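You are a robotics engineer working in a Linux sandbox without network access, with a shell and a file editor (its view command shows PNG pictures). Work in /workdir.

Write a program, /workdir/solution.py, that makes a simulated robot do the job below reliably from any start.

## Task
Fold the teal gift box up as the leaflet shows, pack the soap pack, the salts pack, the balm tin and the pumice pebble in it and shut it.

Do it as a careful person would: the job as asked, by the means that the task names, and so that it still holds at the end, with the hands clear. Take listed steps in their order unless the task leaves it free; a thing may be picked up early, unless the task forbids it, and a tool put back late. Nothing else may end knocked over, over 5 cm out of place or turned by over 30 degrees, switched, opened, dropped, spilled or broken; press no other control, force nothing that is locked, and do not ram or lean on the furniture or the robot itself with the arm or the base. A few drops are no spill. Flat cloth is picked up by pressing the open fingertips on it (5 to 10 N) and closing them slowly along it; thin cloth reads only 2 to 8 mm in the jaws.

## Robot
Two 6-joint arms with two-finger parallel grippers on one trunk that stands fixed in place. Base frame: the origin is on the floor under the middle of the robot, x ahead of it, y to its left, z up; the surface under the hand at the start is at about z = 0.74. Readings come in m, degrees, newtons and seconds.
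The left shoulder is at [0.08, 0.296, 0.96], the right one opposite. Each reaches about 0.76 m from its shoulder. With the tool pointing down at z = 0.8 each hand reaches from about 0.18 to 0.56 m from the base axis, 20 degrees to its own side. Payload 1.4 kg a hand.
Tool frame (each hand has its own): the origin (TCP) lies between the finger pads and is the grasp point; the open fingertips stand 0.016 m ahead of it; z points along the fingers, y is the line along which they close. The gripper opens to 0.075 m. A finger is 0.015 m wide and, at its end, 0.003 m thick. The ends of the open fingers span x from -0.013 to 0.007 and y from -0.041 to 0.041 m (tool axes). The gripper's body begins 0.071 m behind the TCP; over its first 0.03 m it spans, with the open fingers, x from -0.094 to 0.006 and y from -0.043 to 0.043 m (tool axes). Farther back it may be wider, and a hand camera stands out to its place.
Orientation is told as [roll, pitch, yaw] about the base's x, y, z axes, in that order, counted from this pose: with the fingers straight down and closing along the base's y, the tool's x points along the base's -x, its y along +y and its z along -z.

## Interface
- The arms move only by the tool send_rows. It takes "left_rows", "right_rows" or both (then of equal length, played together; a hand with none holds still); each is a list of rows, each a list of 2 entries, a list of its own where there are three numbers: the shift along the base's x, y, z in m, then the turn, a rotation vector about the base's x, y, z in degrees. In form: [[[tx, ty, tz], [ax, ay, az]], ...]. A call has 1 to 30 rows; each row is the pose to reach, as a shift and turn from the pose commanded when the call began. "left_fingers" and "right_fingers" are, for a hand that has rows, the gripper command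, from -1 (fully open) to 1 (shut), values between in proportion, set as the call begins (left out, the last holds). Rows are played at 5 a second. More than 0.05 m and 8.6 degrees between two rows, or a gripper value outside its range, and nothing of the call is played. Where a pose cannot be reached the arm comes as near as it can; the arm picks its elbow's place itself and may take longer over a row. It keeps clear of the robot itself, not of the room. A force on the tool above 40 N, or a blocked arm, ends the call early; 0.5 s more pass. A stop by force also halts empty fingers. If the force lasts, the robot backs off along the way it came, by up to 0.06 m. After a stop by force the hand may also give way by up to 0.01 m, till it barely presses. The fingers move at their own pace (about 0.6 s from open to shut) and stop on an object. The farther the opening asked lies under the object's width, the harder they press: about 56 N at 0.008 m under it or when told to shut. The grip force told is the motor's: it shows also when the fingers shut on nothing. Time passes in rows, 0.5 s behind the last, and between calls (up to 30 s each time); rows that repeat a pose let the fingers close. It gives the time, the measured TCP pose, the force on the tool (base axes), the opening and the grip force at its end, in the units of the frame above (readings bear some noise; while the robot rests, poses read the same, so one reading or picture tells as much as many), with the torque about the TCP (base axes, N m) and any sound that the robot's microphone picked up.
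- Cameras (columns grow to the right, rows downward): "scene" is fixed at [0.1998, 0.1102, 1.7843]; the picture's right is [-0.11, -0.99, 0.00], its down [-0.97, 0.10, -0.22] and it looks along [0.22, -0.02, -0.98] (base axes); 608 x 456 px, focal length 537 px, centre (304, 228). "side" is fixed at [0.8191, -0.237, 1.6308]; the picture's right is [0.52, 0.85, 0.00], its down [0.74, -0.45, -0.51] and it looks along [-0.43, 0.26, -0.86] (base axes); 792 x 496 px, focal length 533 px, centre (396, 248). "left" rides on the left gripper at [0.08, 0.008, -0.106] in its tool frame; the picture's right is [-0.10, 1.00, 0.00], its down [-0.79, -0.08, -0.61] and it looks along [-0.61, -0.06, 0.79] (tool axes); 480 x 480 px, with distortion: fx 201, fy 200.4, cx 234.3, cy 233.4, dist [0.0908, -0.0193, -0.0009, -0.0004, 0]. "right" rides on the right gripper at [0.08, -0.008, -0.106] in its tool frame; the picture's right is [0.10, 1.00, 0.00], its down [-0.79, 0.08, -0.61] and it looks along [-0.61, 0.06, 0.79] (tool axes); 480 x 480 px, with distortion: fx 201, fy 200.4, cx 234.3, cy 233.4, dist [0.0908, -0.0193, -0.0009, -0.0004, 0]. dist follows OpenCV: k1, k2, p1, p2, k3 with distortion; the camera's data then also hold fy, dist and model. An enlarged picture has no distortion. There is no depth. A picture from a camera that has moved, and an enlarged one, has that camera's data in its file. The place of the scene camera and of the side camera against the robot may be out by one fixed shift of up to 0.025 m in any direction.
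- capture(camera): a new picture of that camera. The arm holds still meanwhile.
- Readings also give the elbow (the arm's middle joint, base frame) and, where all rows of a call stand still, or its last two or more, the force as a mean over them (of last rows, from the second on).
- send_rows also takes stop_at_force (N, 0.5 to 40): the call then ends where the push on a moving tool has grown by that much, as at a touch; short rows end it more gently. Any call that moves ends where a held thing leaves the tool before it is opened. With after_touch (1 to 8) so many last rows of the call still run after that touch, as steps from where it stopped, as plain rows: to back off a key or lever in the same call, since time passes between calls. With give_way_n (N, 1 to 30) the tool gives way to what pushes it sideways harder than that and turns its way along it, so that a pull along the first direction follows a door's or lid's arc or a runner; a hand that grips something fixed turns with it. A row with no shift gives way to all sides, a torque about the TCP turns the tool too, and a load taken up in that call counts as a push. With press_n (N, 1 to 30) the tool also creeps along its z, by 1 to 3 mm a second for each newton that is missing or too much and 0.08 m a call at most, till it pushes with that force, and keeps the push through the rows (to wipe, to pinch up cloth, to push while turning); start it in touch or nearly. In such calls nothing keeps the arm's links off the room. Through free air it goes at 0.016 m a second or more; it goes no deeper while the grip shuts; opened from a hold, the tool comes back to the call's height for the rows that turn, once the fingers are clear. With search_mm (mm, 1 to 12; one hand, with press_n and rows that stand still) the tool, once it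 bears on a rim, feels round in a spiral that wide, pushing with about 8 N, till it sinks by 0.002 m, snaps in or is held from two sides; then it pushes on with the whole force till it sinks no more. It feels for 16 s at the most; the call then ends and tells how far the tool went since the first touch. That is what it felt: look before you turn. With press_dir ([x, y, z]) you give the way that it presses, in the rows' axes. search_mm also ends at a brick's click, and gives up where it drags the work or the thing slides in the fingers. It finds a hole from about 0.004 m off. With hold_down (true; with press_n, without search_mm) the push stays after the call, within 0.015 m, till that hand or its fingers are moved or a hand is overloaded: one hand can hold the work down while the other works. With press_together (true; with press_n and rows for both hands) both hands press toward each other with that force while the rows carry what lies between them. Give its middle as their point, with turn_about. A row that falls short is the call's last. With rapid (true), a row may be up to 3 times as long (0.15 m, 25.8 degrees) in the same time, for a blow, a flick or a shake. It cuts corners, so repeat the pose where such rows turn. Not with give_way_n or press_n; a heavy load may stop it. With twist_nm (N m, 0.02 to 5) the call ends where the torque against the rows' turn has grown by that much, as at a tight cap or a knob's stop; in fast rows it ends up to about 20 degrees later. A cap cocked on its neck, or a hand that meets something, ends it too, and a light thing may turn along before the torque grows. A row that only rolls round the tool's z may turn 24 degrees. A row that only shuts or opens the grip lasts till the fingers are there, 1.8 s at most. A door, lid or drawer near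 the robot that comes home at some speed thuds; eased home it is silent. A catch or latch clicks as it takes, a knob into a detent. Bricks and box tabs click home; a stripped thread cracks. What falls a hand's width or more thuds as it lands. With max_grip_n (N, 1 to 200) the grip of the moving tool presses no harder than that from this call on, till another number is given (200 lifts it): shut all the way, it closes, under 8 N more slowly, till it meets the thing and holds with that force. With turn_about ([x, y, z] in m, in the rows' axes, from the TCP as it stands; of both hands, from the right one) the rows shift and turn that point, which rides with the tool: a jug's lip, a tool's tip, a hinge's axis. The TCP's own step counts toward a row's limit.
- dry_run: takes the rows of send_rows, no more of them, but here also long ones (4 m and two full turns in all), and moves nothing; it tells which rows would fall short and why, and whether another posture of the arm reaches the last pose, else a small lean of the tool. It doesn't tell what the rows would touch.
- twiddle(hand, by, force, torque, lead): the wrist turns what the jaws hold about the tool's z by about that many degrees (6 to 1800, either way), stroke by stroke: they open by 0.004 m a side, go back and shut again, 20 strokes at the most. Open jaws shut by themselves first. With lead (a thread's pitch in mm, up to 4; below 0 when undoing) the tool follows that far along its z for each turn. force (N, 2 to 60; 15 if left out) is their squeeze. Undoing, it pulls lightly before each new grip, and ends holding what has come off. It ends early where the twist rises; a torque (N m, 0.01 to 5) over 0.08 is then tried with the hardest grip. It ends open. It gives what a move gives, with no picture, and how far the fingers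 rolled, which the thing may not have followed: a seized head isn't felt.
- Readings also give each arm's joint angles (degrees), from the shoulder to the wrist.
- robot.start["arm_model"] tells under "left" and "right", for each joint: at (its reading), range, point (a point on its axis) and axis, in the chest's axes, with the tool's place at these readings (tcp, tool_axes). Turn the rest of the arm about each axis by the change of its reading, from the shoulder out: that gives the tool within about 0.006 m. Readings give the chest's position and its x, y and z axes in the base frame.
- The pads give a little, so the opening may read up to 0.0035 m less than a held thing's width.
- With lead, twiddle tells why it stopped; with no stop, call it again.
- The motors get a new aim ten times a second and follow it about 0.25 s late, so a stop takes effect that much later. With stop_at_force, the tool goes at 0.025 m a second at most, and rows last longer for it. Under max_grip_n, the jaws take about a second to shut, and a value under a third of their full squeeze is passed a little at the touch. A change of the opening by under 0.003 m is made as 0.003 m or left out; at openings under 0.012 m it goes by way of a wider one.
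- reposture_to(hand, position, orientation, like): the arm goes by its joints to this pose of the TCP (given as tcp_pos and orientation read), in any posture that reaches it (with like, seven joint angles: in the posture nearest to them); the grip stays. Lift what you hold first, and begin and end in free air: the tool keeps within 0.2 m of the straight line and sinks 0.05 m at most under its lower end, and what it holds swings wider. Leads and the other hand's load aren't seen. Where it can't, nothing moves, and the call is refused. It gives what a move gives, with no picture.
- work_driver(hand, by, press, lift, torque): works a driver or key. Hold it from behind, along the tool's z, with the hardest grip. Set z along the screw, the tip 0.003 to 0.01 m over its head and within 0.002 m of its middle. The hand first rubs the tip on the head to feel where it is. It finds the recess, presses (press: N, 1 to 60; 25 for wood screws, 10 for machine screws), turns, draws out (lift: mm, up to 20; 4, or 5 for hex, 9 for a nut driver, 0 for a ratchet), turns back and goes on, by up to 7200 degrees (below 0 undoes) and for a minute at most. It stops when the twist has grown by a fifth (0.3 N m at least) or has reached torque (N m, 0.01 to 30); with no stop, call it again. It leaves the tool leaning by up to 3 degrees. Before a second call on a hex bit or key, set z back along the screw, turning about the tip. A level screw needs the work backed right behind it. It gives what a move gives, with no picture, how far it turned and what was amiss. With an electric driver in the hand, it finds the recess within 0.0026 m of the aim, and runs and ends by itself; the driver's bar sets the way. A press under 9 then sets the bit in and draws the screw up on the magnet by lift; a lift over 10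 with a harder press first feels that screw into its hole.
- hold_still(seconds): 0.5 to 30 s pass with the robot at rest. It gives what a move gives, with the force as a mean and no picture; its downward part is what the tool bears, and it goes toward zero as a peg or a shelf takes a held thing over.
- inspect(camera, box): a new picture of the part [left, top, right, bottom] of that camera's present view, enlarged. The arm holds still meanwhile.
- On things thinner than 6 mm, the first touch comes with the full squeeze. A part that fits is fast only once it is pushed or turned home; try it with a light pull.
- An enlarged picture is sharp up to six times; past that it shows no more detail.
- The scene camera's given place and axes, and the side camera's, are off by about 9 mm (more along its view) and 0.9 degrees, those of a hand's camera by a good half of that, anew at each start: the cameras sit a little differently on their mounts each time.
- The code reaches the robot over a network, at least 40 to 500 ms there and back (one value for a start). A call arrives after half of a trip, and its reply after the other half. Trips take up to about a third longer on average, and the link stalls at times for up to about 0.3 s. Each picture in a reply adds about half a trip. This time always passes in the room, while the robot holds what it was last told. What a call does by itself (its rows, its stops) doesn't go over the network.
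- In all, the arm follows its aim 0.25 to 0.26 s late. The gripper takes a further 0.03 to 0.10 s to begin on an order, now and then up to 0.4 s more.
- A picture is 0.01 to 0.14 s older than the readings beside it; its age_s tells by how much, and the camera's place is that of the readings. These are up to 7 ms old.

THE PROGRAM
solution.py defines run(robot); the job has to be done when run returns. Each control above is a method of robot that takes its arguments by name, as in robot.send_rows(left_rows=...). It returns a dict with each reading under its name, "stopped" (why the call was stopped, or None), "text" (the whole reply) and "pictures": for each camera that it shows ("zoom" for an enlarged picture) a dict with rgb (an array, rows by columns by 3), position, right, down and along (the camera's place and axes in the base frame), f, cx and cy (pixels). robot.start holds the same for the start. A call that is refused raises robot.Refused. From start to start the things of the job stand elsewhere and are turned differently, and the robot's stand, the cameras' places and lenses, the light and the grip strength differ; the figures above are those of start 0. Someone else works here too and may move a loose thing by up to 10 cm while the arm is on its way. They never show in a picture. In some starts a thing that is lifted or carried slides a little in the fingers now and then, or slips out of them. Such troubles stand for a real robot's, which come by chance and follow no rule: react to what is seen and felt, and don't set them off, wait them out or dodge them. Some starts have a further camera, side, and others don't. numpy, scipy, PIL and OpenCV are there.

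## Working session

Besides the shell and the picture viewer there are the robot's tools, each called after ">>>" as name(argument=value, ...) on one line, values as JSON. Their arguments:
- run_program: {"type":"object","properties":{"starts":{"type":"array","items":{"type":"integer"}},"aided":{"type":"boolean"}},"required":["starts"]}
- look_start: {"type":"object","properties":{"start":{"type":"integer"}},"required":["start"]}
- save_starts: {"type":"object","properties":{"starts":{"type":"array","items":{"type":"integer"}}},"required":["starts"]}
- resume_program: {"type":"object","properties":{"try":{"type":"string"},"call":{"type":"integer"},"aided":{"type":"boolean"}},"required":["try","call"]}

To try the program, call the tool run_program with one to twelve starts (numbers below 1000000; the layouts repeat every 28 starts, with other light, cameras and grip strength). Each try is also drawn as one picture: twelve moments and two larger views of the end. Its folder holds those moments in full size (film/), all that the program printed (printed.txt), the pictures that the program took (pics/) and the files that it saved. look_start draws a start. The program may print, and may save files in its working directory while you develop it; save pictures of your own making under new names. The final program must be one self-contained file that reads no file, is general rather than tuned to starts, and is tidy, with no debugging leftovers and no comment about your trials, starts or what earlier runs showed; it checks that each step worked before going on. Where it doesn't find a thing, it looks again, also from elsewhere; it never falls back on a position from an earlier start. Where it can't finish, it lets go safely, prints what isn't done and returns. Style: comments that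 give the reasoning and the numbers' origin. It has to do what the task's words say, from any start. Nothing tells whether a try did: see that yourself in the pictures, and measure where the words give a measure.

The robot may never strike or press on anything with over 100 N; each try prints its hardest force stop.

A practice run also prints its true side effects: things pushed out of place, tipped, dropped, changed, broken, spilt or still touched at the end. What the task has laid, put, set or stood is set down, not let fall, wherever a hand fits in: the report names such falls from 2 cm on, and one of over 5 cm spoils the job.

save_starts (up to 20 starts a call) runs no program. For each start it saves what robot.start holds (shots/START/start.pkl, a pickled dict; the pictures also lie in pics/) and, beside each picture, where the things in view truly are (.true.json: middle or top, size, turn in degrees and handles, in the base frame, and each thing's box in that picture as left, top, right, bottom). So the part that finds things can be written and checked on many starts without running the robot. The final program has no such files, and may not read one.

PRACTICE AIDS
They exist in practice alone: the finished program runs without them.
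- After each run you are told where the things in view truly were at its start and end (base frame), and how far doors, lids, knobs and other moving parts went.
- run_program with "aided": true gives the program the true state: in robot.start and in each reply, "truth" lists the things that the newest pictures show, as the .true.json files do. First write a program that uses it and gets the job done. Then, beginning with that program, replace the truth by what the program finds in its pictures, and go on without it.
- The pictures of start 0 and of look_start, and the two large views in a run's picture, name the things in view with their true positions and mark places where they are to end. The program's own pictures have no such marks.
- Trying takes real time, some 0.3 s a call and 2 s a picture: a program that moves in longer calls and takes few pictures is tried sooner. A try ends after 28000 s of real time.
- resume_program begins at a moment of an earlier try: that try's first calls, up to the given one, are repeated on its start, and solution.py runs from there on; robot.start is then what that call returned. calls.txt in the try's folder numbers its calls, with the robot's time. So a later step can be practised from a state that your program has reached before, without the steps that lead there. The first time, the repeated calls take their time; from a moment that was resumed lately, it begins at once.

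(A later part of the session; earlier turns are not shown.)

```bash
cd /workdir; cat > summ.py <<'E'
import json,glob,pickle,sys
for s in range(40):
    th={}
    for f in glob.glob(f'shots/{s}/pics/*.true.json'):
        for t in json.load(open(f))['things']: th[t['name']]=t
    if not th: continue
    st=pickle.load(open(f'shots/{s}/start.pkl','rb'))
    print(s,list(st['pictures']), st['left_tcp_pos'],st['right_tcp_pos'],st['chest position'])
    for n,t in th.items():
        if 'moves' not in t: print('    ',n,t.get('centre',t.get('top')),t.get('size'),t.get('yaw'),t.get('foot_top_z'))
E
python3 summ.py; python3 -c "
import pickle
st=pickle.load(open('shots/0/start.pkl','rb'))
for k,v in st.items():
    if k!='pictures': print(k,v)
print({k:{a:b for a,b in v.items() if a!='rgb'} for k,v in st['pictures'].items()})
"
```

```text
0 ['scene', 'right', 'left', 'side'] [0.3176, 0.2368, 0.9492] [0.314, -0.1067, 0.9509] [0.0, 0.0002, 0.9601]
     teal gift box [0.386, 0.062, 0.741] [0.203, 0.183, 0.003] -159.0 [0.74, 0.743]
     soap pack [0.326, 0.433, 0.751] [0.075, 0.05, 0.022] -120.0 [0.74, 0.762]
     teal gift box inside [0.387, 0.061, 0.743] [0.176, 0.146] -159.0 None
     salts pack [0.531, -0.302, 0.751] [0.07, 0.046, 0.022] -141.0 [0.74, 0.762]
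     balm tin [0.316, -0.292, 0.75] [0.052, 0.052, 0.021] 1.0 [0.74, 0.761]
     pumice pebble [0.446, 0.416, 0.751] [0.074, 0.044, 0.022] 67.0 [0.74, 0.762]
1 ['scene', 'right', 'left', 'side'] [0.3225, 0.2317, 1.016] [0.2615, -0.0785, 0.9982] [-0.0002, -0.0001, 0.96]
     teal gift box [0.384, 0.113, 0.741] [0.203, 0.183, 0.003] -164.0 [0.74, 0.743]
     soap pack [0.346, 0.401, 0.751] [0.075, 0.05, 0.022] 178.0 [0.74, 0.762]
     teal gift box inside [0.385, 0.111, 0.743] [0.176, 0.146] -164.0 None
     salts pack [0.466, -0.288, 0.751] [0.07, 0.046, 0.022] 3.0 [0.74, 0.762]
     balm tin [0.368, -0.315, 0.75] [0.052, 0.052, 0.021] -84.0 [0.74, 0.761]
     pumice pebble [0.448, 0.451, 0.751] [0.074, 0.044, 0.022] -122.0 [0.74, 0.762]
2 ['scene', 'right', 'left', 'side'] [0.2698, 0.0463, 0.9527] [0.3326, -0.2133, 0.9502] [0.0, -0.0002, 0.9601]
     teal gift box [0.38, -0.041, 0.741] [0.203, 0.183, 0.003] 165.0 [0.74, 0.743]
     soap pack [0.302, 0.296, 0.751] [0.075, 0.05, 0.022] 143.0 [0.74, 0.762]
     teal gift box inside [0.379, -0.043, 0.743] [0.176, 0.146] 165.0 None
     salts pack [0.507, -0.453, 0.751] [0.07, 0.046, 0.022] -64.0 [0.74, 0.762]
     balm tin [0.376, -0.446, 0.75] [0.052, 0.052, 0.021] -87.0 [0.74, 0.761]
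     pumice pebble [0.489, 0.251, 0.751] [0.074, 0.044, 0.022] 12.0 [0.74, 0.762]
3 ['scene', 'right', 'left', 'side'] [0.3069, 0.1259, 0.9769] [0.2905, -0.1637, 0.9964] [0.0001, 0.0, 0.96]
     teal gift box [0.45, 0.032, 0.741] [0.203, 0.183, 0.003] 160.0 [0.74, 0.743]
     soap pack [0.411, 0.302, 0.751] [0.075, 0.05, 0.022] -107.0 [0.74, 0.762]
     teal gift box inside [0.449, 0.031, 0.743] [0.176, 0.146] 160.0 None
     salts pack [0.565, -0.362, 0.751] [0.07, 0.046, 0.022] -66.0 [0.74, 0.762]
     balm tin [0.365, -0.398, 0.75] [0.052, 0.052, 0.021] 103.0 [0.74, 0.761]
     pumice pebble [0.524, 0.317, 0.751] [0.074, 0.044, 0.022] 170.0 [0.74, 0.762]
4 ['scene', 'right', 'left', 'side'] [0.2895, 0.5617, 0.9511] [0.3155, -0.1001, 0.9513] [-0.0001, 0.0, 0.9601]
     teal gift box [0.441, 0.136, 0.741] [0.203, 0.183, 0.003] 171.0 [0.74, 0.743]
     soap pack [0.399, 0.375, 0.751] [0.075, 0.05, 0.022] 168.0 [0.74, 0.762]
     teal gift box inside [0.441, 0.134, 0.743] [0.176, 0.146] 171.0 None
     salts pack [0.523, -0.318, 0.751] [0.07, 0.046, 0.022] 48.0 [0.74, 0.762]
     balm tin [0.433, -0.374, 0.75] [0.052, 0.052, 0.021] 175.0 [0.74, 0.761]
     pumice pebble [0.569, 0.406, 0.751] [0.074, 0.044, 0.022] 39.0 [0.74, 0.762]
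5 ['scene', 'right', 'left', 'side'] [0.3004, 0.149, 1.0094] [0.3067, -0.1299, 0.9767] [0.0, 0.0002, 0.9598]
     teal gift box [0.491, 0.063, 0.741] [0.203, 0.183, 0.003] 160.0 [0.74, 0.743]
     soap pack [0.351, 0.33, 0.751] [0.075, 0.05, 0.022] -59.0 [0.74, 0.762]
     teal gift box inside [0.49, 0.061, 0.743] [0.176, 0.146] 160.0 None
     salts pack [0.509, -0.359, 0.751] [0.07, 0.046, 0.022] -1.0 [0.74, 0.762]
     balm tin [0.416, -0.412, 0.75] [0.052, 0.052, 0.021] 127.0 [0.74, 0.761]
     pumice pebble [0.503, 0.363, 0.751] [0.074, 0.044, 0.022] -136.0 [0.74, 0.762]
6 ['scene', 'right', 'left', 'side'] [0.2827, 0.1808, 0.9969] [0.3219, -0.0848, 0.9509] [-0.0003, 0.0, 0.9598]
     teal gift box [0.439, 0.111, 0.741] [0.203, 0.183, 0.003] 172.0 [0.74, 0.743]
     soap pack [0.394, 0.403, 0.751] [0.075, 0.05, 0.022] 167.0 [0.74, 0.762]
     teal gift box inside [0.438, 0.11, 0.743] [0.176, 0.146] 172.0 None
     salts pack [0.576, -0.344, 0.751] [0.07, 0.046, 0.022] 74.0 [0.74, 0.762]
     balm tin [0.412, -0.306, 0.75] [0.052, 0.052, 0.021] 6.0 [0.74, 0.761]
     pumice pebble [0.517, 0.365, 0.751] [0.074, 0.044, 0.022] -162.0 [0.74, 0.762]
7 ['scene', 'right', 'left', 'side'] [0.3201, 0.0842, 0.9517] [0.3133, -0.5424, 0.9533] [0.0001, 0.0001, 0.96]
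     teal gift box [0.422, -0.029, 0.741] [0.203, 0.183, 0.003] 151.0 [0.74, 0.743]
     soap pack [0.407, 0.344, 0.751] [0.075, 0.05, 0.022] 148.0 [0.74, 0.762]
     teal gift box inside [0.421, -0.03, 0.743] [0.176, 0.146] 151.0 None
     salts pack [0.516, -0.404, 0.751] [0.07, 0.046, 0.022] -99.0 [0.74, 0.762]
     balm tin [0.42, -0.394, 0.75] [0.052, 0.052, 0.021] 71.0 [0.74, 0.761]
     pumice pebble [0.562, 0.364, 0.751] [0.074, 0.044, 0.022] 113.0 [0.74, 0.762]
8 ['scene', 'right', 'left', 'side'] [0.3071, 0.1357, 1.0063] [0.295, -0.1583, 0.981] [-0.0002, 0.0001, 0.96]
     teal gift box [0.47, 0.05, 0.741] [0.203, 0.183, 0.003] -167.0 [0.74, 0.743]
     soap pack [0.438, 0.323, 0.751] [0.075, 0.05, 0.022] 122.0 [0.74, 0.762]
     teal gift box inside [0.47, 0.048, 0.743] [0.176, 0.146] -167.0 None
     salts pack [0.579, -0.39, 0.751] [0.07, 0.046, 0.022] -58.0 [0.74, 0.762]
     balm tin [0.397, -0.351, 0.75] [0.052, 0.052, 0.021] -39.0 [0.74, 0.761]
     pumice pebble [0.636, 0.305, 0.751] [0.074, 0.044, 0.022] -163.0 [0.74, 0.762]
9 ['scene', 'right', 'left', 'side'] [0.3463, 0.1923, 0.9502] [0.3219, -0.0854, 0.9511] [0.0001, 0.0, 0.9598]
     teal gift box [0.494, 0.104, 0.741] [0.203, 0.183, 0.003] -171.0 [0.74, 0.743]
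     soap pack [0.357, 0.398, 0.751] [0.075, 0.05, 0.022] -63.0 [0.74, 0.762]
     teal gift box inside [0.494, 0.103, 0.743] [0.176, 0.146] -171.0 None
     salts pack [0.543, -0.38, 0.751] [0.07, 0.046, 0.022] -123.0 [0.74, 0.762]
     balm tin [0.4, -0.339, 0.75] [0.052, 0.052, 0.021] 57.0 [0.74, 0.761]
     pumice pebble [0.58, 0.391, 0.751] [0.074, 0.044, 0.022] -110.0 [0.74, 0.762]
10 ['scene', 'right', 'left', 'side'] [0.3114, 0.1241, 0.978] [0.2818, -0.1785, 0.9939] [0.0002, 0.0, 0.96]
     teal gift box [0.479, 0.009, 0.741] [0.203, 0.183, 0.003] 155.0 [0.74, 0.743]
     soap pack [0.379, 0.274, 0.751] [0.075, 0.05, 0.022] -131.0 [0.74, 0.762]
     teal gift box inside [0.478, 0.007, 0.743] [0.176, 0.146] 155.0 None
     salts pack [0.561, -0.437, 0.751] [0.07, 0.046, 0.022] 104.0 [0.74, 0.762]
     balm tin [0.41, -0.401, 0.75] [0.052, 0.052, 0.021] 103.0 [0.74, 0.761]
     pumice pebble [0.492, 0.294, 0.751] [0.074, 0.044, 0.022] 40.0 [0.74, 0.762]
11 ['scene', 'right', 'left', 'side'] [0.3433, 0.1974, 0.9505] [0.3561, -0.4875, 0.9536] [0.0, -0.0001, 0.96]
     teal gift box [0.485, 0.141, 0.741] [0.203, 0.183, 0.003] 170.0 [0.74, 0.743]
     soap pack [0.491, 0.407, 0.751] [0.075, 0.05, 0.022] 176.0 [0.74, 0.762]
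     teal gift box inside [0.484, 0.139, 0.743] [0.176, 0.146] 170.0 None
     salts pack [0.587, -0.366, 0.751] [0.07, 0.046, 0.022] -161.0 [0.74, 0.762]
     balm tin [0.463, -0.362, 0.75] [0.052, 0.052, 0.021] 175.0 [0.74, 0.761]
     pumice pebble [0.625, 0.394, 0.751] [0.074, 0.044, 0.022] -135.0 [0.74, 0.762]
12 ['scene', 'right', 'left', 'side'] [0.3133, 0.1128, 0.9811] [0.2914, -0.1591, 0.9789] [-0.0, -0.0001, 0.9599]
     teal gift box [0.49, 0.014, 0.741] [0.203, 0.183, 0.003] 174.0 [0.74, 0.743]
     soap pack [0.456, 0.271, 0.751] [0.075, 0.05, 0.022] -142.0 [0.74, 0.762]
     teal gift box inside [0.49, 0.012, 0.743] [0.176, 0.146] 174.0 None
     salts pack [0.589, -0.406, 0.751] [0.07, 0.046, 0.022] 132.0 [0.74, 0.762]
     balm tin [0.412, -0.44, 0.75] [0.052, 0.052, 0.021] 19.0 [0.74, 0.761]
     pumice pebble [0.632, 0.251, 0.751] [0.074, 0.044, 0.022] 165.0 [0.74, 0.762]
13 ['scene', 'right', 'left', 'side'] [0.2762, 0.1915, 1.0236] [0.3238, -0.0774, 0.9506] [-0.0001, -0.0001, 0.96]
     teal gift box [0.383, 0.115, 0.741] [0.203, 0.183, 0.003] -141.0 [0.74, 0.743]
     soap pack [0.318, 0.425, 0.751] [0.075, 0.05, 0.022] 165.0 [0.74, 0.762]
     teal gift box inside [0.384, 0.114, 0.743] [0.176, 0.146] -141.0 None
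     salts pack [0.454, -0.304, 0.751] [0.07, 0.046, 0.022] 103.0 [0.74, 0.762]
     balm tin [0.312, -0.29, 0.75] [0.052, 0.052, 0.021] -32.0 [0.74, 0.761]
     pumice pebble [0.473, 0.464, 0.751] [0.074, 0.044, 0.022] -50.0 [0.74, 0.762]
14 ['scene', 'right', 'left', 'side'] [0.2664, 0.0486, 0.9812] [0.2769, -0.571, 0.9524] [-0.0001, 0.0, 0.96]
     teal gift box [0.498, -0.039, 0.741] [0.203, 0.183, 0.003] 163.0 [0.74, 0.743]
     soap pack [0.417, 0.23, 0.751] [0.075, 0.05, 0.022] -42.0 [0.74, 0.762]
     teal gift box inside [0.498, -0.041, 0.743] [0.176, 0.146] 163.0 None
     salts pack [0.542, -0.505, 0.751] [0.07, 0.046, 0.022] 173.0 [0.74, 0.762]
     balm tin [0.343, -0.514, 0.75] [0.052, 0.052, 0.021] 69.0 [0.74, 0.761]
     pumice pebble [0.573, 0.248, 0.751] [0.074, 0.044, 0.022] 131.0 [0.74, 0.762]
15 ['scene', 'right', 'left', 'side'] [0.2567, 0.4697, 0.9722] [0.3322, -0.514, 0.9517] [0.0001, 0.0002, 0.9598]
     teal gift box [0.51, 0.094, 0.741] [0.203, 0.183, 0.003] -163.0 [0.74, 0.743]
     soap pack [0.426, 0.345, 0.751] [0.075, 0.05, 0.022] 59.0 [0.74, 0.762]
     teal gift box inside [0.511, 0.092, 0.743] [0.176, 0.146] -163.0 None
     salts pack [0.568, -0.415, 0.751] [0.07, 0.046, 0.022] 105.0 [0.74, 0.762]
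     balm tin [0.445, -0.423, 0.75] [0.052, 0.052, 0.021] -173.0 [0.74, 0.761]
     pumice pebble [0.581, 0.342, 0.751] [0.074, 0.044, 0.022] -160.0 [0.74, 0.762]
16 ['scene', 'right', 'left', 'side'] [0.3274, 0.2202, 0.9497] [0.3258, -0.0797, 0.9506] [0.0, -0.0, 0.9599]
     teal gift box [0.427, 0.098, 0.741] [0.203, 0.183, 0.003] 172.0 [0.74, 0.743]
     soap pack [0.433, 0.443, 0.751] [0.075, 0.05, 0.022] -97.0 [0.74, 0.762]
     teal gift box inside [0.427, 0.097, 0.743] [0.176, 0.146] 172.0 None
     salts pack [0.536, -0.265, 0.751] [0.07, 0.046, 0.022] 126.0 [0.74, 0.762]
     balm tin [0.386, -0.313, 0.75] [0.052, 0.052, 0.021] -168.0 [0.74, 0.761]
     pumice pebble [0.523, 0.4, 0.751] [0.074, 0.044, 0.022] -26.0 [0.74, 0.762]
17 ['scene', 'right', 'left', 'side'] [0.2929, 0.1604, 0.9921] [0.2631, -0.0646, 0.9962] [-0.0001, 0.0, 0.9599]
     teal gift box [0.47, 0.074, 0.741] [0.203, 0.183, 0.003] 152.0 [0.74, 0.743]
     soap pack [0.42, 0.405, 0.751] [0.075, 0.05, 0.022] 177.0 [0.74, 0.762]
     teal gift box inside [0.469, 0.072, 0.743] [0.176, 0.146] 152.0 None
     salts pack [0.589, -0.354, 0.751] [0.07, 0.046, 0.022] -65.0 [0.74, 0.762]
     balm tin [0.426, -0.321, 0.75] [0.052, 0.052, 0.021] -135.0 [0.74, 0.761]
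     pumice pebble [0.534, 0.407, 0.751] [0.074, 0.044, 0.022] 178.0 [0.74, 0.762]
18 ['scene', 'right', 'left', 'side'] [0.2977, 0.5569, 0.9533] [0.3504, -0.4917, 0.9525] [-0.0, 0.0001, 0.96]
     teal gift box [0.482, 0.116, 0.741] [0.203, 0.183, 0.003] 176.0 [0.74, 0.743]
     soap pack [0.49, 0.378, 0.751] [0.075, 0.05, 0.022] -66.0 [0.74, 0.762]
     teal gift box inside [0.482, 0.114, 0.743] [0.176, 0.146] 176.0 None
     salts pack [0.614, -0.32, 0.751] [0.07, 0.046, 0.022] -153.0 [0.74, 0.762]
     balm tin [0.485, -0.344, 0.75] [0.052, 0.052, 0.021] -81.0 [0.74, 0.761]
     pumice pebble [0.597, 0.376, 0.751] [0.074, 0.044, 0.022] 65.0 [0.74, 0.762]
19 ['scene', 'right', 'left', 'side'] [0.2683, 0.4593, 1.0082] [0.2981, -0.1472, 1.0065] [0.0001, 0.0001, 0.9599]
     teal gift box [0.47, 0.028, 0.741] [0.203, 0.183, 0.003] -168.0 [0.74, 0.743]
     soap pack [0.441, 0.291, 0.751] [0.075, 0.05, 0.022] -100.0 [0.74, 0.762]
     teal gift box inside [0.47, 0.027, 0.743] [0.176, 0.146] -168.0 None
     salts pack [0.594, -0.403, 0.751] [0.07, 0.046, 0.022] 73.0 [0.74, 0.762]
     balm tin [0.452, -0.427, 0.75] [0.052, 0.052, 0.021] 142.0 [0.74, 0.761]
     pumice pebble [0.564, 0.356, 0.751] [0.074, 0.044, 0.022] -144.0 [0.74, 0.762]
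20 ['scene', 'right', 'left', 'side'] [0.3093, 0.1205, 1.0011] [0.3281, -0.2173, 0.9953] [0.0, 0.0, 0.9601]
     teal gift box [0.484, -0.009, 0.741] [0.203, 0.183, 0.003] 153.0 [0.74, 0.743]
     soap pack [0.439, 0.29, 0.751] [0.075, 0.05, 0.022] -97.0 [0.74, 0.762]
     teal gift box inside [0.483, -0.011, 0.743] [0.176, 0.146] 153.0 None
     salts pack [0.609, -0.41, 0.751] [0.07, 0.046, 0.022] -79.0 [0.74, 0.762]
     balm tin [0.477, -0.455, 0.75] [0.052, 0.052, 0.021] 1.0 [0.74, 0.761]
     pumice pebble [0.569, 0.244, 0.751] [0.074, 0.044, 0.022] 152.0 [0.74, 0.762]
21 ['scene', 'right', 'left', 'side'] [0.3114, 0.5431, 0.9532] [0.3407, -0.5043, 0.9535] [-0.0001, -0.0001, 0.9599]
     teal gift box [0.487, 0.108, 0.741] [0.203, 0.183, 0.003] 163.0 [0.74, 0.743]
     soap pack [0.424, 0.346, 0.751] [0.075, 0.05, 0.022] -93.0 [0.74, 0.762]
     teal gift box inside [0.487, 0.106, 0.743] [0.176, 0.146] 163.0 None
     salts pack [0.583, -0.395, 0.751] [0.07, 0.046, 0.022] 135.0 [0.74, 0.762]
     balm tin [0.487, -0.38, 0.75] [0.052, 0.052, 0.021] 177.0 [0.74, 0.761]
     pumice pebble [0.624, 0.339, 0.751] [0.074, 0.044, 0.022] 159.0 [0.74, 0.762]
22 ['scene', 'right', 'left', 'side'] [0.3065, 0.1248, 0.9519] [0.2627, -0.0699, 0.9837] [0.0001, -0.0, 0.96]
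     teal gift box [0.43, 0.069, 0.741] [0.203, 0.183, 0.003] -173.0 [0.74, 0.743]
     soap pack [0.377, 0.339, 0.751] [0.075, 0.05, 0.022] -71.0 [0.74, 0.762]
     teal gift box inside [0.43, 0.067, 0.743] [0.176, 0.146] -173.0 None
     salts pack [0.491, -0.369, 0.751] [0.07, 0.046, 0.022] -45.0 [0.74, 0.762]
     balm tin [0.377, -0.358, 0.75] [0.052, 0.052, 0.021] -64.0 [0.74, 0.761]
     pumice pebble [0.473, 0.397, 0.751] [0.074, 0.044, 0.022] 128.0 [0.74, 0.762]
23 ['scene', 'right', 'left', 'side'] [0.3289, 0.2214, 0.9508] [0.315, -0.1042, 0.9507] [0.0001, -0.0001, 0.96]
     teal gift box [0.485, 0.097, 0.741] [0.203, 0.183, 0.003] -176.0 [0.74, 0.743]
     soap pack [0.349, 0.397, 0.751] [0.075, 0.05, 0.022] -10.0 [0.74, 0.762]
     teal gift box inside [0.485, 0.095, 0.743] [0.176, 0.146] -176.0 None
     salts pack [0.516, -0.351, 0.751] [0.07, 0.046, 0.022] 60.0 [0.74, 0.762]
     balm tin [0.389, -0.378, 0.75] [0.052, 0.052, 0.021] 165.0 [0.74, 0.761]
     pumice pebble [0.507, 0.388, 0.751] [0.074, 0.044, 0.022] 83.0 [0.74, 0.762]
24 ['scene', 'right', 'left', 'side'] [0.2927, 0.1655, 0.9966] [0.3539, -0.4799, 0.9499] [-0.0001, 0.0002, 0.9602]
     teal gift box [0.494, 0.148, 0.741] [0.203, 0.183, 0.003] 165.0 [0.74, 0.743]
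     soap pack [0.398, 0.403, 0.751] [0.075, 0.05, 0.022] -25.0 [0.74, 0.762]
     teal gift box inside [0.494, 0.146, 0.743] [0.176, 0.146] 165.0 None
     salts pack [0.584, -0.344, 0.751] [0.07, 0.046, 0.022] -179.0 [0.74, 0.762]
     balm tin [0.476, -0.36, 0.75] [0.052, 0.052, 0.021] 24.0 [0.74, 0.761]
     pumice pebble [0.586, 0.394, 0.751] [0.074, 0.044, 0.022] -68.0 [0.74, 0.762]
25 ['scene', 'right', 'left', 'side'] [0.2641, 0.0757, 0.9743] [0.285, -0.1735, 0.9985] [0.0002, -0.0, 0.9601]
     teal gift box [0.489, 0.01, 0.741] [0.203, 0.183, 0.003] 149.0 [0.74, 0.743]
     soap pack [0.427, 0.257, 0.751] [0.075, 0.05, 0.022] -25.0 [0.74, 0.762]
     teal gift box inside [0.488, 0.008, 0.743] [0.176, 0.146] 149.0 None
     salts pack [0.594, -0.414, 0.751] [0.07, 0.046, 0.022] -87.0 [0.74, 0.762]
     balm tin [0.393, -0.455, 0.75] [0.052, 0.052, 0.021] 139.0 [0.74, 0.761]
     pumice pebble [0.55, 0.279, 0.751] [0.074, 0.044, 0.022] -170.0 [0.74, 0.762]
26 ['scene', 'right', 'left', 'side'] [0.2747, 0.4494, 0.9938] [0.3529, -0.1735, 0.9506] [-0.0001, -0.0, 0.9601]
     teal gift box [0.481, 0.0, 0.741] [0.203, 0.183, 0.003] 168.0 [0.74, 0.743]
     soap pack [0.454, 0.293, 0.751] [0.075, 0.05, 0.022] 50.0 [0.74, 0.762]
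     teal gift box inside [0.481, -0.002, 0.743] [0.176, 0.146] 168.0 None
     salts pack [0.574, -0.419, 0.751] [0.07, 0.046, 0.022] -63.0 [0.74, 0.762]
     balm tin [0.457, -0.421, 0.75] [0.052, 0.052, 0.021] -121.0 [0.74, 0.761]
     pumice pebble [0.595, 0.282, 0.751] [0.074, 0.044, 0.022] 142.0 [0.74, 0.762]
27 ['scene', 'right', 'left', 'side'] [0.3601, 0.1607, 0.9511] [0.3076, -0.1264, 1.0046] [-0.0, 0.0001, 0.96]
     teal gift box [0.381, 0.013, 0.741] [0.203, 0.183, 0.003] 159.0 [0.74, 0.743]
     soap pack [0.388, 0.34, 0.751] [0.075, 0.05, 0.022] -32.0 [0.74, 0.762]
     teal gift box inside [0.381, 0.012, 0.743] [0.176, 0.146] 159.0 None
     salts pack [0.497, -0.417, 0.751] [0.07, 0.046, 0.022] -178.0 [0.74, 0.762]
     balm tin [0.358, -0.378, 0.75] [0.052, 0.052, 0.021] -160.0 [0.74, 0.761]
     pumice pebble [0.513, 0.315, 0.751] [0.074, 0.044, 0.022] 11.0 [0.74, 0.762]
28 ['scene', 'right', 'left', 'side'] [0.3714, 0.2001, 0.9502] [0.2578, -0.0786, 0.9934] [0.0001, 0.0, 0.9599]
     teal gift box [0.386, 0.062, 0.741] [0.203, 0.183, 0.003] -159.0 [0.74, 0.743]
     soap pack [0.326, 0.433, 0.751] [0.075, 0.05, 0.022] -120.0 [0.74, 0.762]
     teal gift box inside [0.387, 0.061, 0.743] [0.176, 0.146] -159.0 None
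     salts pack [0.531, -0.302, 0.751] [0.07, 0.046, 0.022] -141.0 [0.74, 0.762]
     balm tin [0.316, -0.293, 0.75] [0.052, 0.052, 0.021] 1.0 [0.74, 0.761]
     pumice pebble [0.446, 0.416, 0.751] [0.074, 0.044, 0.022] 67.0 [0.74, 0.762]
29 ['scene', 'right', 'left', 'side'] [0.2848, 0.1775, 1.002] [0.2658, -0.0569, 0.9915] [0.0001, -0.0002, 0.9599]
     teal gift box [0.384, 0.113, 0.741] [0.203, 0.183, 0.003] -164.0 [0.74, 0.743]
     soap pack [0.346, 0.401, 0.751] [0.075, 0.05, 0.022] 178.0 [0.74, 0.762]
     teal gift box inside [0.385, 0.111, 0.743] [0.176, 0.146] -164.0 None
     salts pack [0.466, -0.288, 0.751] [0.07, 0.046, 0.022] 3.0 [0.74, 0.762]
     balm tin [0.368, -0.315, 0.75] [0.052, 0.052, 0.021] -84.0 [0.74, 0.761]
     pumice pebble [0.448, 0.451, 0.751] [0.074, 0.044, 0.022] -122.0 [0.74, 0.762]
30 ['scene', 'right', 'left', 'side'] [0.325, 0.0816, 0.9513] [0.2333, -0.4992, 1.0179] [0.0001, 0.0001, 0.9601]
     teal gift box [0.38, -0.041, 0.741] [0.203, 0.183, 0.003] 165.0 [0.74, 0.743]
     soap pack [0.302, 0.296, 0.751] [0.075, 0.05, 0.022] 143.0 [0.74, 0.762]
     teal gift box inside [0.379, -0.043, 0.743] [0.176, 0.146] 165.0 None
     salts pack [0.507, -0.453, 0.751] [0.07, 0.046, 0.022] -64.0 [0.74, 0.762]
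     balm tin [0.376, -0.446, 0.75] [0.052, 0.052, 0.021] -87.0 [0.74, 0.761]
     pumice pebble [0.489, 0.251, 0.751] [0.074, 0.044, 0.022] 12.0 [0.74, 0.762]
31 ['scene', 'right', 'left', 'side'] [0.3104, 0.1219, 0.9837] [0.2886, -0.1678, 1.0008] [-0.0001, 0.0, 0.9601]
     teal gift box [0.45, 0.032, 0.741] [0.203, 0.183, 0.003] 160.0 [0.74, 0.743]
     soap pack [0.411, 0.302, 0.751] [0.075, 0.05, 0.022] -107.0 [0.74, 0.762]
     teal gift box inside [0.449, 0.031, 0.743] [0.176, 0.146] 160.0 None
     salts pack [0.565, -0.362, 0.751] [0.07, 0.046, 0.022] -66.0 [0.74, 0.762]
     balm tin [0.365, -0.398, 0.75] [0.052, 0.052, 0.021] 103.0 [0.74, 0.761]
     pumice pebble [0.524, 0.317, 0.751] [0.074, 0.044, 0.022] 170.0 [0.74, 0.762]
32 ['scene', 'right', 'left', 'side'] [0.3787, 0.1921, 0.9511] [0.3563, -0.4819, 0.9528] [-0.0, -0.0001, 0.96]
     teal gift box [0.441, 0.136, 0.741] [0.203, 0.183, 0.003] 171.0 [0.74, 0.743]
     soap pack [0.399, 0.375, 0.751] [0.075, 0.05, 0.022] 168.0 [0.74, 0.762]
     teal gift box inside [0.441, 0.134, 0.743] [0.176, 0.146] 171.0 None
     salts pack [0.523, -0.318, 0.751] [0.07, 0.046, 0.022] 48.0 [0.74, 0.762]
     balm tin [0.433, -0.374, 0.75] [0.052, 0.052, 0.021] 175.0 [0.74, 0.761]
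     pumice pebble [0.569, 0.406, 0.751] [0.074, 0.044, 0.022] 39.0 [0.74, 0.762]
33 ['scene', 'right', 'left', 'side'] [0.3584, 0.1628, 0.9505] [0.3078, -0.1225, 0.9904] [0.0001, 0.0002, 0.96]
     teal gift box [0.491, 0.063, 0.741] [0.203, 0.183, 0.003] 160.0 [0.74, 0.743]
     soap pack [0.351, 0.33, 0.751] [0.075, 0.05, 0.022] -59.0 [0.74, 0.762]
     teal gift box inside [0.49, 0.061, 0.743] [0.176, 0.146] 160.0 None
     salts pack [0.509, -0.359, 0.751] [0.07, 0.046, 0.022] -1.0 [0.74, 0.762]
     balm tin [0.416, -0.412, 0.75] [0.052, 0.052, 0.021] 127.0 [0.74, 0.761]
     pumice pebble [0.503, 0.363, 0.751] [0.074, 0.044, 0.022] -136.0 [0.74, 0.762]
34 ['scene', 'right', 'left', 'side'] [0.2921, 0.1654, 1.0176] [0.2689, -0.0542, 0.9918] [-0.0, -0.0, 0.96]
     teal gift box [0.439, 0.111, 0.741] [0.203, 0.183, 0.003] 172.0 [0.74, 0.743]
     soap pack [0.394, 0.403, 0.751] [0.075, 0.05, 0.022] 167.0 [0.74, 0.762]
     teal gift box inside [0.438, 0.11, 0.743] [0.176, 0.146] 172.0 None
     salts pack [0.576, -0.344, 0.751] [0.07, 0.046, 0.022] 74.0 [0.74, 0.762]
     balm tin [0.412, -0.306, 0.75] [0.052, 0.052, 0.021] 6.0 [0.74, 0.761]
     pumice pebble [0.517, 0.365, 0.751] [0.074, 0.044, 0.022] -162.0 [0.74, 0.762]
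35 ['scene', 'right', 'left', 'side'] [0.3208, 0.0895, 0.9517] [0.307, -0.1249, 0.9989] [-0.0, 0.0001, 0.9601]
     teal gift box [0.422, -0.029, 0.741] [0.203, 0.183, 0.003] 151.0 [0.74, 0.743]
     soap pack [0.407, 0.344, 0.751] [0.075, 0.05, 0.022] 148.0 [0.74, 0.762]
     teal gift box inside [0.421, -0.03, 0.743] [0.176, 0.146] 151.0 None
     salts pack [0.516, -0.404, 0.751] [0.07, 0.046, 0.022] -99.0 [0.74, 0.762]
     balm tin [0.42, -0.394, 0.75] [0.052, 0.052, 0.021] 71.0 [0.74, 0.761]
     pumice pebble [0.562, 0.364, 0.751] [0.074, 0.044, 0.022] 113.0 [0.74, 0.762]
36 ['scene', 'right', 'left', 'side'] [0.3106, 0.1144, 0.9512] [0.3063, -0.1336, 1.0011] [0.0001, 0.0001, 0.9601]
     teal gift box [0.47, 0.05, 0.741] [0.203, 0.183, 0.003] -167.0 [0.74, 0.743]
     soap pack [0.438, 0.323, 0.751] [0.075, 0.05, 0.022] 122.0 [0.74, 0.762]
     teal gift box inside [0.47, 0.048, 0.743] [0.176, 0.146] -167.0 None
     salts pack [0.579, -0.39, 0.751] [0.07, 0.046, 0.022] -58.0 [0.74, 0.762]
     balm tin [0.397, -0.351, 0.75] [0.052, 0.052, 0.021] -39.0 [0.74, 0.761]
     pumice pebble [0.636, 0.305, 0.751] [0.074, 0.044, 0.022] -163.0 [0.74, 0.762]
37 ['scene', 'right', 'left', 'side'] [0.338, 0.2042, 0.9502] [0.3465, -0.4961, 0.9535] [-0.0002, -0.0, 0.9601]
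     teal gift box [0.494, 0.104, 0.741] [0.203, 0.183, 0.003] -171.0 [0.74, 0.743]
     soap pack [0.357, 0.398, 0.751] [0.075, 0.05, 0.022] -63.0 [0.74, 0.762]
     teal gift box inside [0.494, 0.103, 0.743] [0.176, 0.146] -171.0 None
     salts pack [0.543, -0.38, 0.751] [0.07, 0.046, 0.022] -123.0 [0.74, 0.762]
     balm tin [0.4, -0.339, 0.75] [0.052, 0.052, 0.021] 57.0 [0.74, 0.761]
     pumice pebble [0.58, 0.391, 0.751] [0.074, 0.044, 0.022] -110.0 [0.74, 0.762]
38 ['scene', 'right', 'left', 'side'] [0.275, 0.4484, 0.996] [0.3747, -0.1992, 0.9504] [0.0002, 0.0, 0.9601]
     teal gift box [0.479, 0.009, 0.741] [0.203, 0.183, 0.003] 155.0 [0.74, 0.743]
     soap pack [0.379, 0.274, 0.751] [0.075, 0.05, 0.022] -131.0 [0.74, 0.762]
     teal gift box inside [0.478, 0.007, 0.743] [0.176, 0.146] 155.0 None
     salts pack [0.561, -0.437, 0.751] [0.07, 0.046, 0.022] 104.0 [0.74, 0.762]
     balm tin [0.41, -0.401, 0.75] [0.052, 0.052, 0.021] 103.0 [0.74, 0.761]
     pumice pebble [0.492, 0.294, 0.751] [0.074, 0.044, 0.022] 40.0 [0.74, 0.762]
39 ['scene', 'right', 'left', 'side'] [0.2411, 0.4922, 1.002] [0.2792, -0.4317, 0.9834] [0.0, -0.0002, 0.9599]
     teal gift box [0.484, 0.141, 0.741] [0.203, 0.183, 0.003] 170.0 [0.74, 0.743]
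     soap pack [0.491, 0.407, 0.751] [0.075, 0.05, 0.022] 176.0 [0.74, 0.762]
     teal gift box inside [0.484, 0.139, 0.743] [0.176, 0.146] 170.0 None
     salts pack [0.587, -0.366, 0.751] [0.07, 0.046, 0.022] -161.0 [0.74, 0.762]
     balm tin [0.463, -0.362, 0.75] [0.052, 0.052, 0.021] 175.0 [0.74, 0.761]
     pumice pebble [0.625, 0.394, 0.751] [0.074, 0.044, 0.022] -135.0 [0.74, 0.762]
stopped None
text clock: 0.0
left_tcp_pos: [0.3176, 0.2368, 0.9492]
left_orientation: [0.1, -0.2, -0.4]
left_contact_force: [-1.2, 0.2, -0.4]
left_moment: [0.0, -0.01, -0.01]
left_gripper_width: 0.0749
left_gripper_force: 0.1
left_joint angles: [12.0, 8.1, 0.0, 102.8, 68.9, 90.2, 11.5]
left_elbow: [0.1159, 0.288, 1.2209]
right_tcp_pos: [0.314, -0.1067, 0.9509]
right_orientation: [0.5, 0.2, 0.9]
right_contact_force: [0.0, 0.5, 0.7]
right_moment: [-0.01, 0.01, 0.04]
right_gripper_width: 0.0749
right_gripper_force: 0.1
right_joint angles: [32.8, 18.4, 0.0, 89.7, 71.7, 89.4, 32.0]
right_elbow: [0.1469, -0.2439, 1.21]
chest position: [0.0, 0.0002, 0.9601]
chest axes: [[1.0, 0.0, 0.0], [0.0, 1.0, 0.0], [0.0, 0.0, 1.0]]
clock 0.0
left_tcp_pos [0.3176, 0.2368, 0.9492]
left_orientation [0.1, -0.2, -0.4]
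left_contact_force [-1.2, 0.2, -0.4]
left_moment [0.0, -0.01, -0.01]
left_gripper_width 0.0749
left_gripper_force 0.1
left_joint angles [12.0, 8.1, 0.0, 102.8, 68.9, 90.2, 11.5]
left_elbow [0.1159, 0.288, 1.2209]
right_tcp_pos [0.314, -0.1067, 0.9509]
right_orientation [0.5, 0.2, 0.9]
right_contact_force [0.0, 0.5, 0.7]
right_moment [-0.01, 0.01, 0.04]
right_gripper_width 0.0749
right_gripper_force 0.1
right_joint angles [32.8, 18.4, 0.0, 89.7, 71.7, 89.4, 32.0]
right_elbow [0.1469, -0.2439, 1.21]
chest position [0.0, 0.0002, 0.9601]
chest axes [[1.0, 0.0, 0.0], [0.0, 1.0, 0.0], [0.0, 0.0, 1.0]]
arm_model {'left': {'at': [11.98, 8.13, 0.0, 102.81, 68.88, 90.18, 11.54], 'range': [[-148.0, 173.0], [-88.0, 118.0], [0.0, 0.0], [2.0, 175.0], [-88.0, 88.0], [2.0, 178.0], [-118.0, 118.0]], 'point': [[0.06, 0.3, -0.0409], [0.0796, 0.2958, 0.0], [0.0796, 0.2958, 0.0], [0.1161, 0.2881, 0.2613], [0.3609, 0.2361, 0.2298], [0.3998, 0.2279, 0.1559], [0.3613, 0.2362, 0.1205]], 'axis': [[0.0, 0.0, -1.0], [0.2075, 0.9782, 0.0], [0.0, 0.0, 0.0], [0.2075, 0.9782, 0.0], [0.2075, 0.9782, 0.0], [0.9782, -0.2075, 0.0031], [-0.0037, -0.0024, 1.0]], 'slides': [False, False, False, False, False, False, False], 'tcp': [0.3178, 0.2368, -0.0107], 'tool_axes': [[-1.0, 0.0076, -0.0037], [0.0076, 1.0, 0.0024], [0.0037, 0.0024, -1.0]]}, 'right': {'at': [32.82, 18.43, 0.0, 89.72, 71.71, 89.44, 31.96], 'range': [[-148.0, 173.0], [-88.0, 118.0], [0.0, 0.0], [2.0, 175.0], [-88.0, 88.0], [2.0, 178.0], [-118.0, 118.0]], 'point': [[0.06, -0.3, -0.0409], [0.0768, -0.2891, 0.0], [0.0768, -0.2891, 0.0], [0.1469, -0.2439, 0.2505], [0.3583, -0.1076, 0.2312], [0.3917, -0.0861, 0.1573], [0.3583, -0.1072, 0.1219]], 'axis': [[0.0, 0.0, 1.0], [-0.542, 0.8404, 0.0], [0.0, 0.0, 0.0], [-0.542, 0.8404, 0.0], [-0.542, 0.8404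, 0.0], [-0.8404, -0.542, -0.0025], [-0.0032, 0.0095, -1.0]], 'slides': [False, False, False, False, False, False, False], 'tcp': [0.3139, -0.1066, -0.009], 'tool_axes': [[-0.9999, -0.0151, 0.003], [-0.015, 0.9998, 0.0096], [-0.0032, 0.0095, -1.0]]}}
{'scene': {'position': array([0.1998, 0.1102, 1.7843]), 'right': array([-0.1067, -0.9943,  0.    ]), 'down': array([-0.9697,  0.1041, -0.2211]), 'along': array([ 0.2198, -0.0236, -0.9753]), 'f': 537.4, 'cx': 304.0, 'cy': 228.0, 'age_s': 0.033}, 'right': {'position': array([ 0.2346, -0.1162,  1.0575]), 'right': array([-0.111 ,  0.9938,  0.0103]), 'down': array([0.7873, 0.0816, 0.6112]), 'along': array([ 0.6065,  0.0761, -0.7914]), 'f': 201.0, 'cx': 234.3, 'cy': 233.4, 'fy': 200.4, 'dist': array([ 0.0908, -0.0193, -0.0009, -0.0004,  0.    ]), 'model': 'radial', 'age_s': 0.023}, 'left': {'position': array([0.2367, 0.2458, 1.0545]), 'right': array([0.1062, 0.9944, 0.0039]), 'down': array([ 0.7834, -0.0861,  0.6155]), 'along': array([ 0.6123, -0.0623, -0.7882]), 'f': 201.0, 'cx': 234.3, 'cy': 233.4, 'fy': 200.4, 'dist': array([ 0.0908, -0.0193, -0.0009, -0.0004,  0.    ]), 'model': 'radial', 'age_s': 0.048}, 'side': {'position': array([ 0.8191, -0.237 ,  1.6308]), 'right': array([0.5198, 0.8543, 0.    ]), 'down': array([ 0.7356, -0.4476, -0.5084]), 'along': array([-0.4343,  0.2643, -0.8611]), 'f': 533.4, 'cx': 396.0, 'cy': 248.0, 'age_s': 0.034}}
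```

```bash
cd /workdir; cat > solution.py <<'E'
import numpy as np, json
from PIL import Image
def run(robot):
    st=robot.start
    L=np.array([0.2,0.5,1.0])-st['left_tcp_pos']; R=np.array([0.2,-0.5,1.0])-st['right_tcp_pos']
    n=12
    r=robot.send_rows(left_rows=[[list(L*(i+1)/n),[0,0,0]] for i in range(n)],right_rows=[[list(R*(i+1)/n),[0,0,0]] for i in range(n)])
    print(r['text']); print(r.keys(), r['pictures'].keys())
    r=robot.inspect(camera='scene',box=[150,0,400,135])
    r=robot.inspect(camera='scene',box=[150,0,280,90])
    r=robot.inspect(camera='scene',box=[270,0,400,90])
    r=robot.inspect(camera='scene',box=[200,110,500,360])
    print(json.dumps(r['truth']))
    r=robot.inspect(camera='scene',box=[200,160,320,270])
    r=robot.inspect(camera='scene',box=[220,250,340,360])
    r=robot.inspect(camera='side',box=[400,260,760,450])
    r=robot.inspect(camera='side',box=[240,140,540,420])
    print(r['text'])
E
python3 - <<'E'
from PIL import Image
ims=[Image.open(f'/workdir/shots/{s}/pics/000_scene.png') for s in range(1,13)]
W=Image.new('RGB',(608*3,456*4))
for i,m in enumerate(ims): W.paste(m.resize((608,456)),(608*(i%3),456*(i//3))); print(m.size)
W.save('/workdir/pics/m.png')
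E
```

```text
(608, 456)
(608, 456)
(608, 456)
(608, 456)
(608, 456)
(608, 456)
(608, 456)
(608, 456)
(608, 456)
(608, 456)
(608, 456)
(608, 456)
```

>>> run_program(starts=[0], aided=true)

```text
start 0: the program ran to its end; ended at 7 s after 9 calls; force stops 0; side effects: none; picture: runs/003_start0/film.png
truly, at the start (base frame, m): teal gift box middle [0.386, 0.062, 0.741], turned -159.0 degrees; soap pack middle [0.326, 0.433, 0.751], turned -120.0 degrees; teal gift box inside top [0.387, 0.061, 0.743], turned -159.0 degrees; salts pack middle [0.531, -0.302, 0.751], turned -141.0 degrees; balm tin middle [0.316, -0.292, 0.75], turned 1.0 degrees; pumice pebble middle [0.446, 0.416, 0.751], turned 67.0 degrees; teal gift box inner wall middle [0.325, 0.221, 0.741], turned to 0.0 degrees (shut 90.0, open 0.0); teal gift box right back ear middle [0.311, -0.091, 0.741], turned to 0.0 degrees (shut 90.0, open 0.0); teal gift box wall top middle [0.335, 0.196, 0.741], turned to -0.0 degrees (shut 90.0, open 0.0); teal gift box front wall middle [0.344, 0.17, 0.741], turned to -0.0 degrees (shut 90.0, open 0.0); teal gift box right lid wing middle [0.361, -0.194, 0.741], turned to 0.0 degrees (shut 90.0, open 0.0); teal gift box back wall middle [0.428, -0.046, 0.741], turned to -0.0 degrees (shut 90.0, open 0.0); teal gift box right side middle [0.269, 0.017, 0.741], turned to 0.0 degrees (shut 90.0, open 0.0); teal gift box left front ear middle [0.461, 0.217, 0.741], turned to -0.0 degrees (shut 90.0, open 0.0); teal gift box right front ear middle [0.227, 0.126, 0.741], turned to -0.0 degrees (shut 90.0, open 0.0); teal gift box lid middle [0.468, -0.149, 0.741], turned to 0.0 degrees (shut 90.0, open 0.0)
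truly, at the end (base frame, m): teal gift box middle [0.386, 0.062, 0.741], turned -159.0 degrees; soap pack middle [0.326, 0.433, 0.751], turned -120.0 degrees; teal gift box inside top [0.387, 0.061, 0.743], turned -159.0 degrees; salts pack middle [0.531, -0.302, 0.751], turned -141.0 degrees; balm tin middle [0.316, -0.292, 0.75], turned 1.0 degrees; pumice pebble middle [0.446, 0.416, 0.751], turned 67.0 degrees; teal gift box inner wall middle [0.325, 0.221, 0.741], turned to 0.0 degrees (shut 90.0, open 0.0); teal gift box wall top middle [0.335, 0.196, 0.741], turned to -0.0 degrees (shut 90.0, open 0.0); teal gift box right lid wing middle [0.361, -0.194, 0.741], turned to 0.0 degrees (shut 90.0, open 0.0); teal gift box front wall middle [0.344, 0.17, 0.741], turned to -0.0 degrees (shut 90.0, open 0.0); teal gift box right front ear middle [0.227, 0.126, 0.741], turned to -0.0 degrees (shut 90.0, open 0.0)
truly, parts that move: teal gift box inner wall turns from 90 (shut) to 0 (open) degrees: 0 at the start, 0 to 0 on the way, 0 at the end; teal gift box right back ear turns from 90 (shut) to 0 (open) degrees: 0 at the start, 0 to 0 on the way, 0 at the end; teal gift box wall top turns from 90 (shut) to 0 (open) degrees: -0 at the start, -0 to -0 on the way, -0 at the end; teal gift box front wall turns from 90 (shut) to 0 (open) degrees: -0 at the start, -0 to -0 on the way, -0 at the end; teal gift box right lid wing turns from 90 (shut) to 0 (open) degrees: 0 at the start, 0 to 0 on the way, 0 at the end; teal gift box back wall turns from 90 (shut) to 0 (open) degrees: -0 at the start, -0 to -0 on the way, -0 at the end; teal gift box right side turns from 90 (shut) to 0 (open) degrees: 0 at the start, 0 to 0 on the way, 0 at the end; teal gift box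 left front ear turns from 90 (shut) to 0 (open) degrees: -0 at the start, -0 to -0 on the way, -0 at the end
1]
chest axes: [[1.0, 0.0, 0.0], [0.0, 1.0, 0.0], [0.0, 0.0, 1.0]]
dict_keys(['stopped', 'text', 'clock', 'left_tcp_pos', 'left_orientation', 'left_contact_force', 'left_moment', 'left_gripper_width', 'left_gripper_force', 'left_joint angles', 'left_elbow', 'right_tcp_pos', 'right_orientation', 'right_contact_force', 'right_moment', 'right_gripper_width', 'right_gripper_force', 'right_joint angles', 'right_elbow', "left joints allow a turn about the tool's z of", "right joints allow a turn about the tool's z of", 'chest position', 'chest axes', 'truth', 'pictures']) dict_keys([])
[{"name": "teal gift box", "centre": [0.386, 0.062, 0.741], "size": [0.203, 0.183, 0.003], "yaw": -159.0, "tilt": 0, "foot_top_z": [0.74, 0.743]}, {"name": "soap pack", "centre": [0.326, 0.433, 0.751], "size": [0.075, 0.05, 0.022], "yaw": -120.0, "tilt": 0, "foot_top_z": [0.74, 0.762]}, {"name": "teal gift box inside", "top": [0.387, 0.061, 0.743], "size": [0.176, 0.146], "yaw": -159.0}, {"name": "salts pack", "centre": [0.531, -0.302, 0.751], "size": [0.07, 0.046, 0.022], "yaw": -141.0, "tilt": 0, "foot_top_z": [0.74, 0.762]}, {"name": "balm tin", "centre": [0.316, -0.292, 0.75], "size": [0.052, 0.052, 0.021], "yaw": 1.0, "tilt": 0, "foot_top_z": [0.74, 0.761]}, {"name": "pumice pebble", "centre": [0.446, 0.416, 0.751], "size": [0.074, 0.044, 0.022], "yaw": 67.0, "tilt": 0, "foot_top_z": [0.74, 0.762]}, {"name": "teal gift box inner wall", "centre": [0.325, 0.221, 0.741], "handles": [[0.319, 0.235, 0.741]], "moves": "turns", "axis": [0.93, 0.36, 0.0], "pivot": [0.333, 0.199, 0.741], "now": 0.0, "shut_open": [90.0, 0.0]}, {"name": "teal gift box wall top", "centre": [0.335, 0.196, 0.741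], "moves": "turns", "axis": [0.93, 0.36, 0.0], "pivot": [0.336, 0.192, 0.741], "now": -0.0, "shut_open": [90.0, 0.0]}, {"name": "teal gift box right lid wing", "centre": [0.361, -0.194, 0.741], "handles": [[0.352, -0.209, 0.741]], "moves": "turns", "axis": [-0.36, 0.93, 0.0], "pivot": [0.377, -0.184, 0.741], "now": 0.0, "shut_open": [90.0, 0.0]}, {"name": "teal gift box front wall", "centre": [0.344, 0.17, 0.741], "moves": "turns", "axis": [0.93, 0.36, 0.0], "pivot": [0.353, 0.148, 0.741], "now": -0.0, "shut_open": [90.0, 0.0]}, {"name": "teal gift box right front ear", "centre": [0.227, 0.126, 0.741], "handles": [[0.223, 0.149, 0.741]], "moves": "turns", "axis": [0.93, 0.36, 0.0], "pivot": [0.237, 0.099, 0.741], "now": -0.0, "shut_open": [90.0, 0.0]}]
1.77 times; it has an f, cx and cy of its own
```

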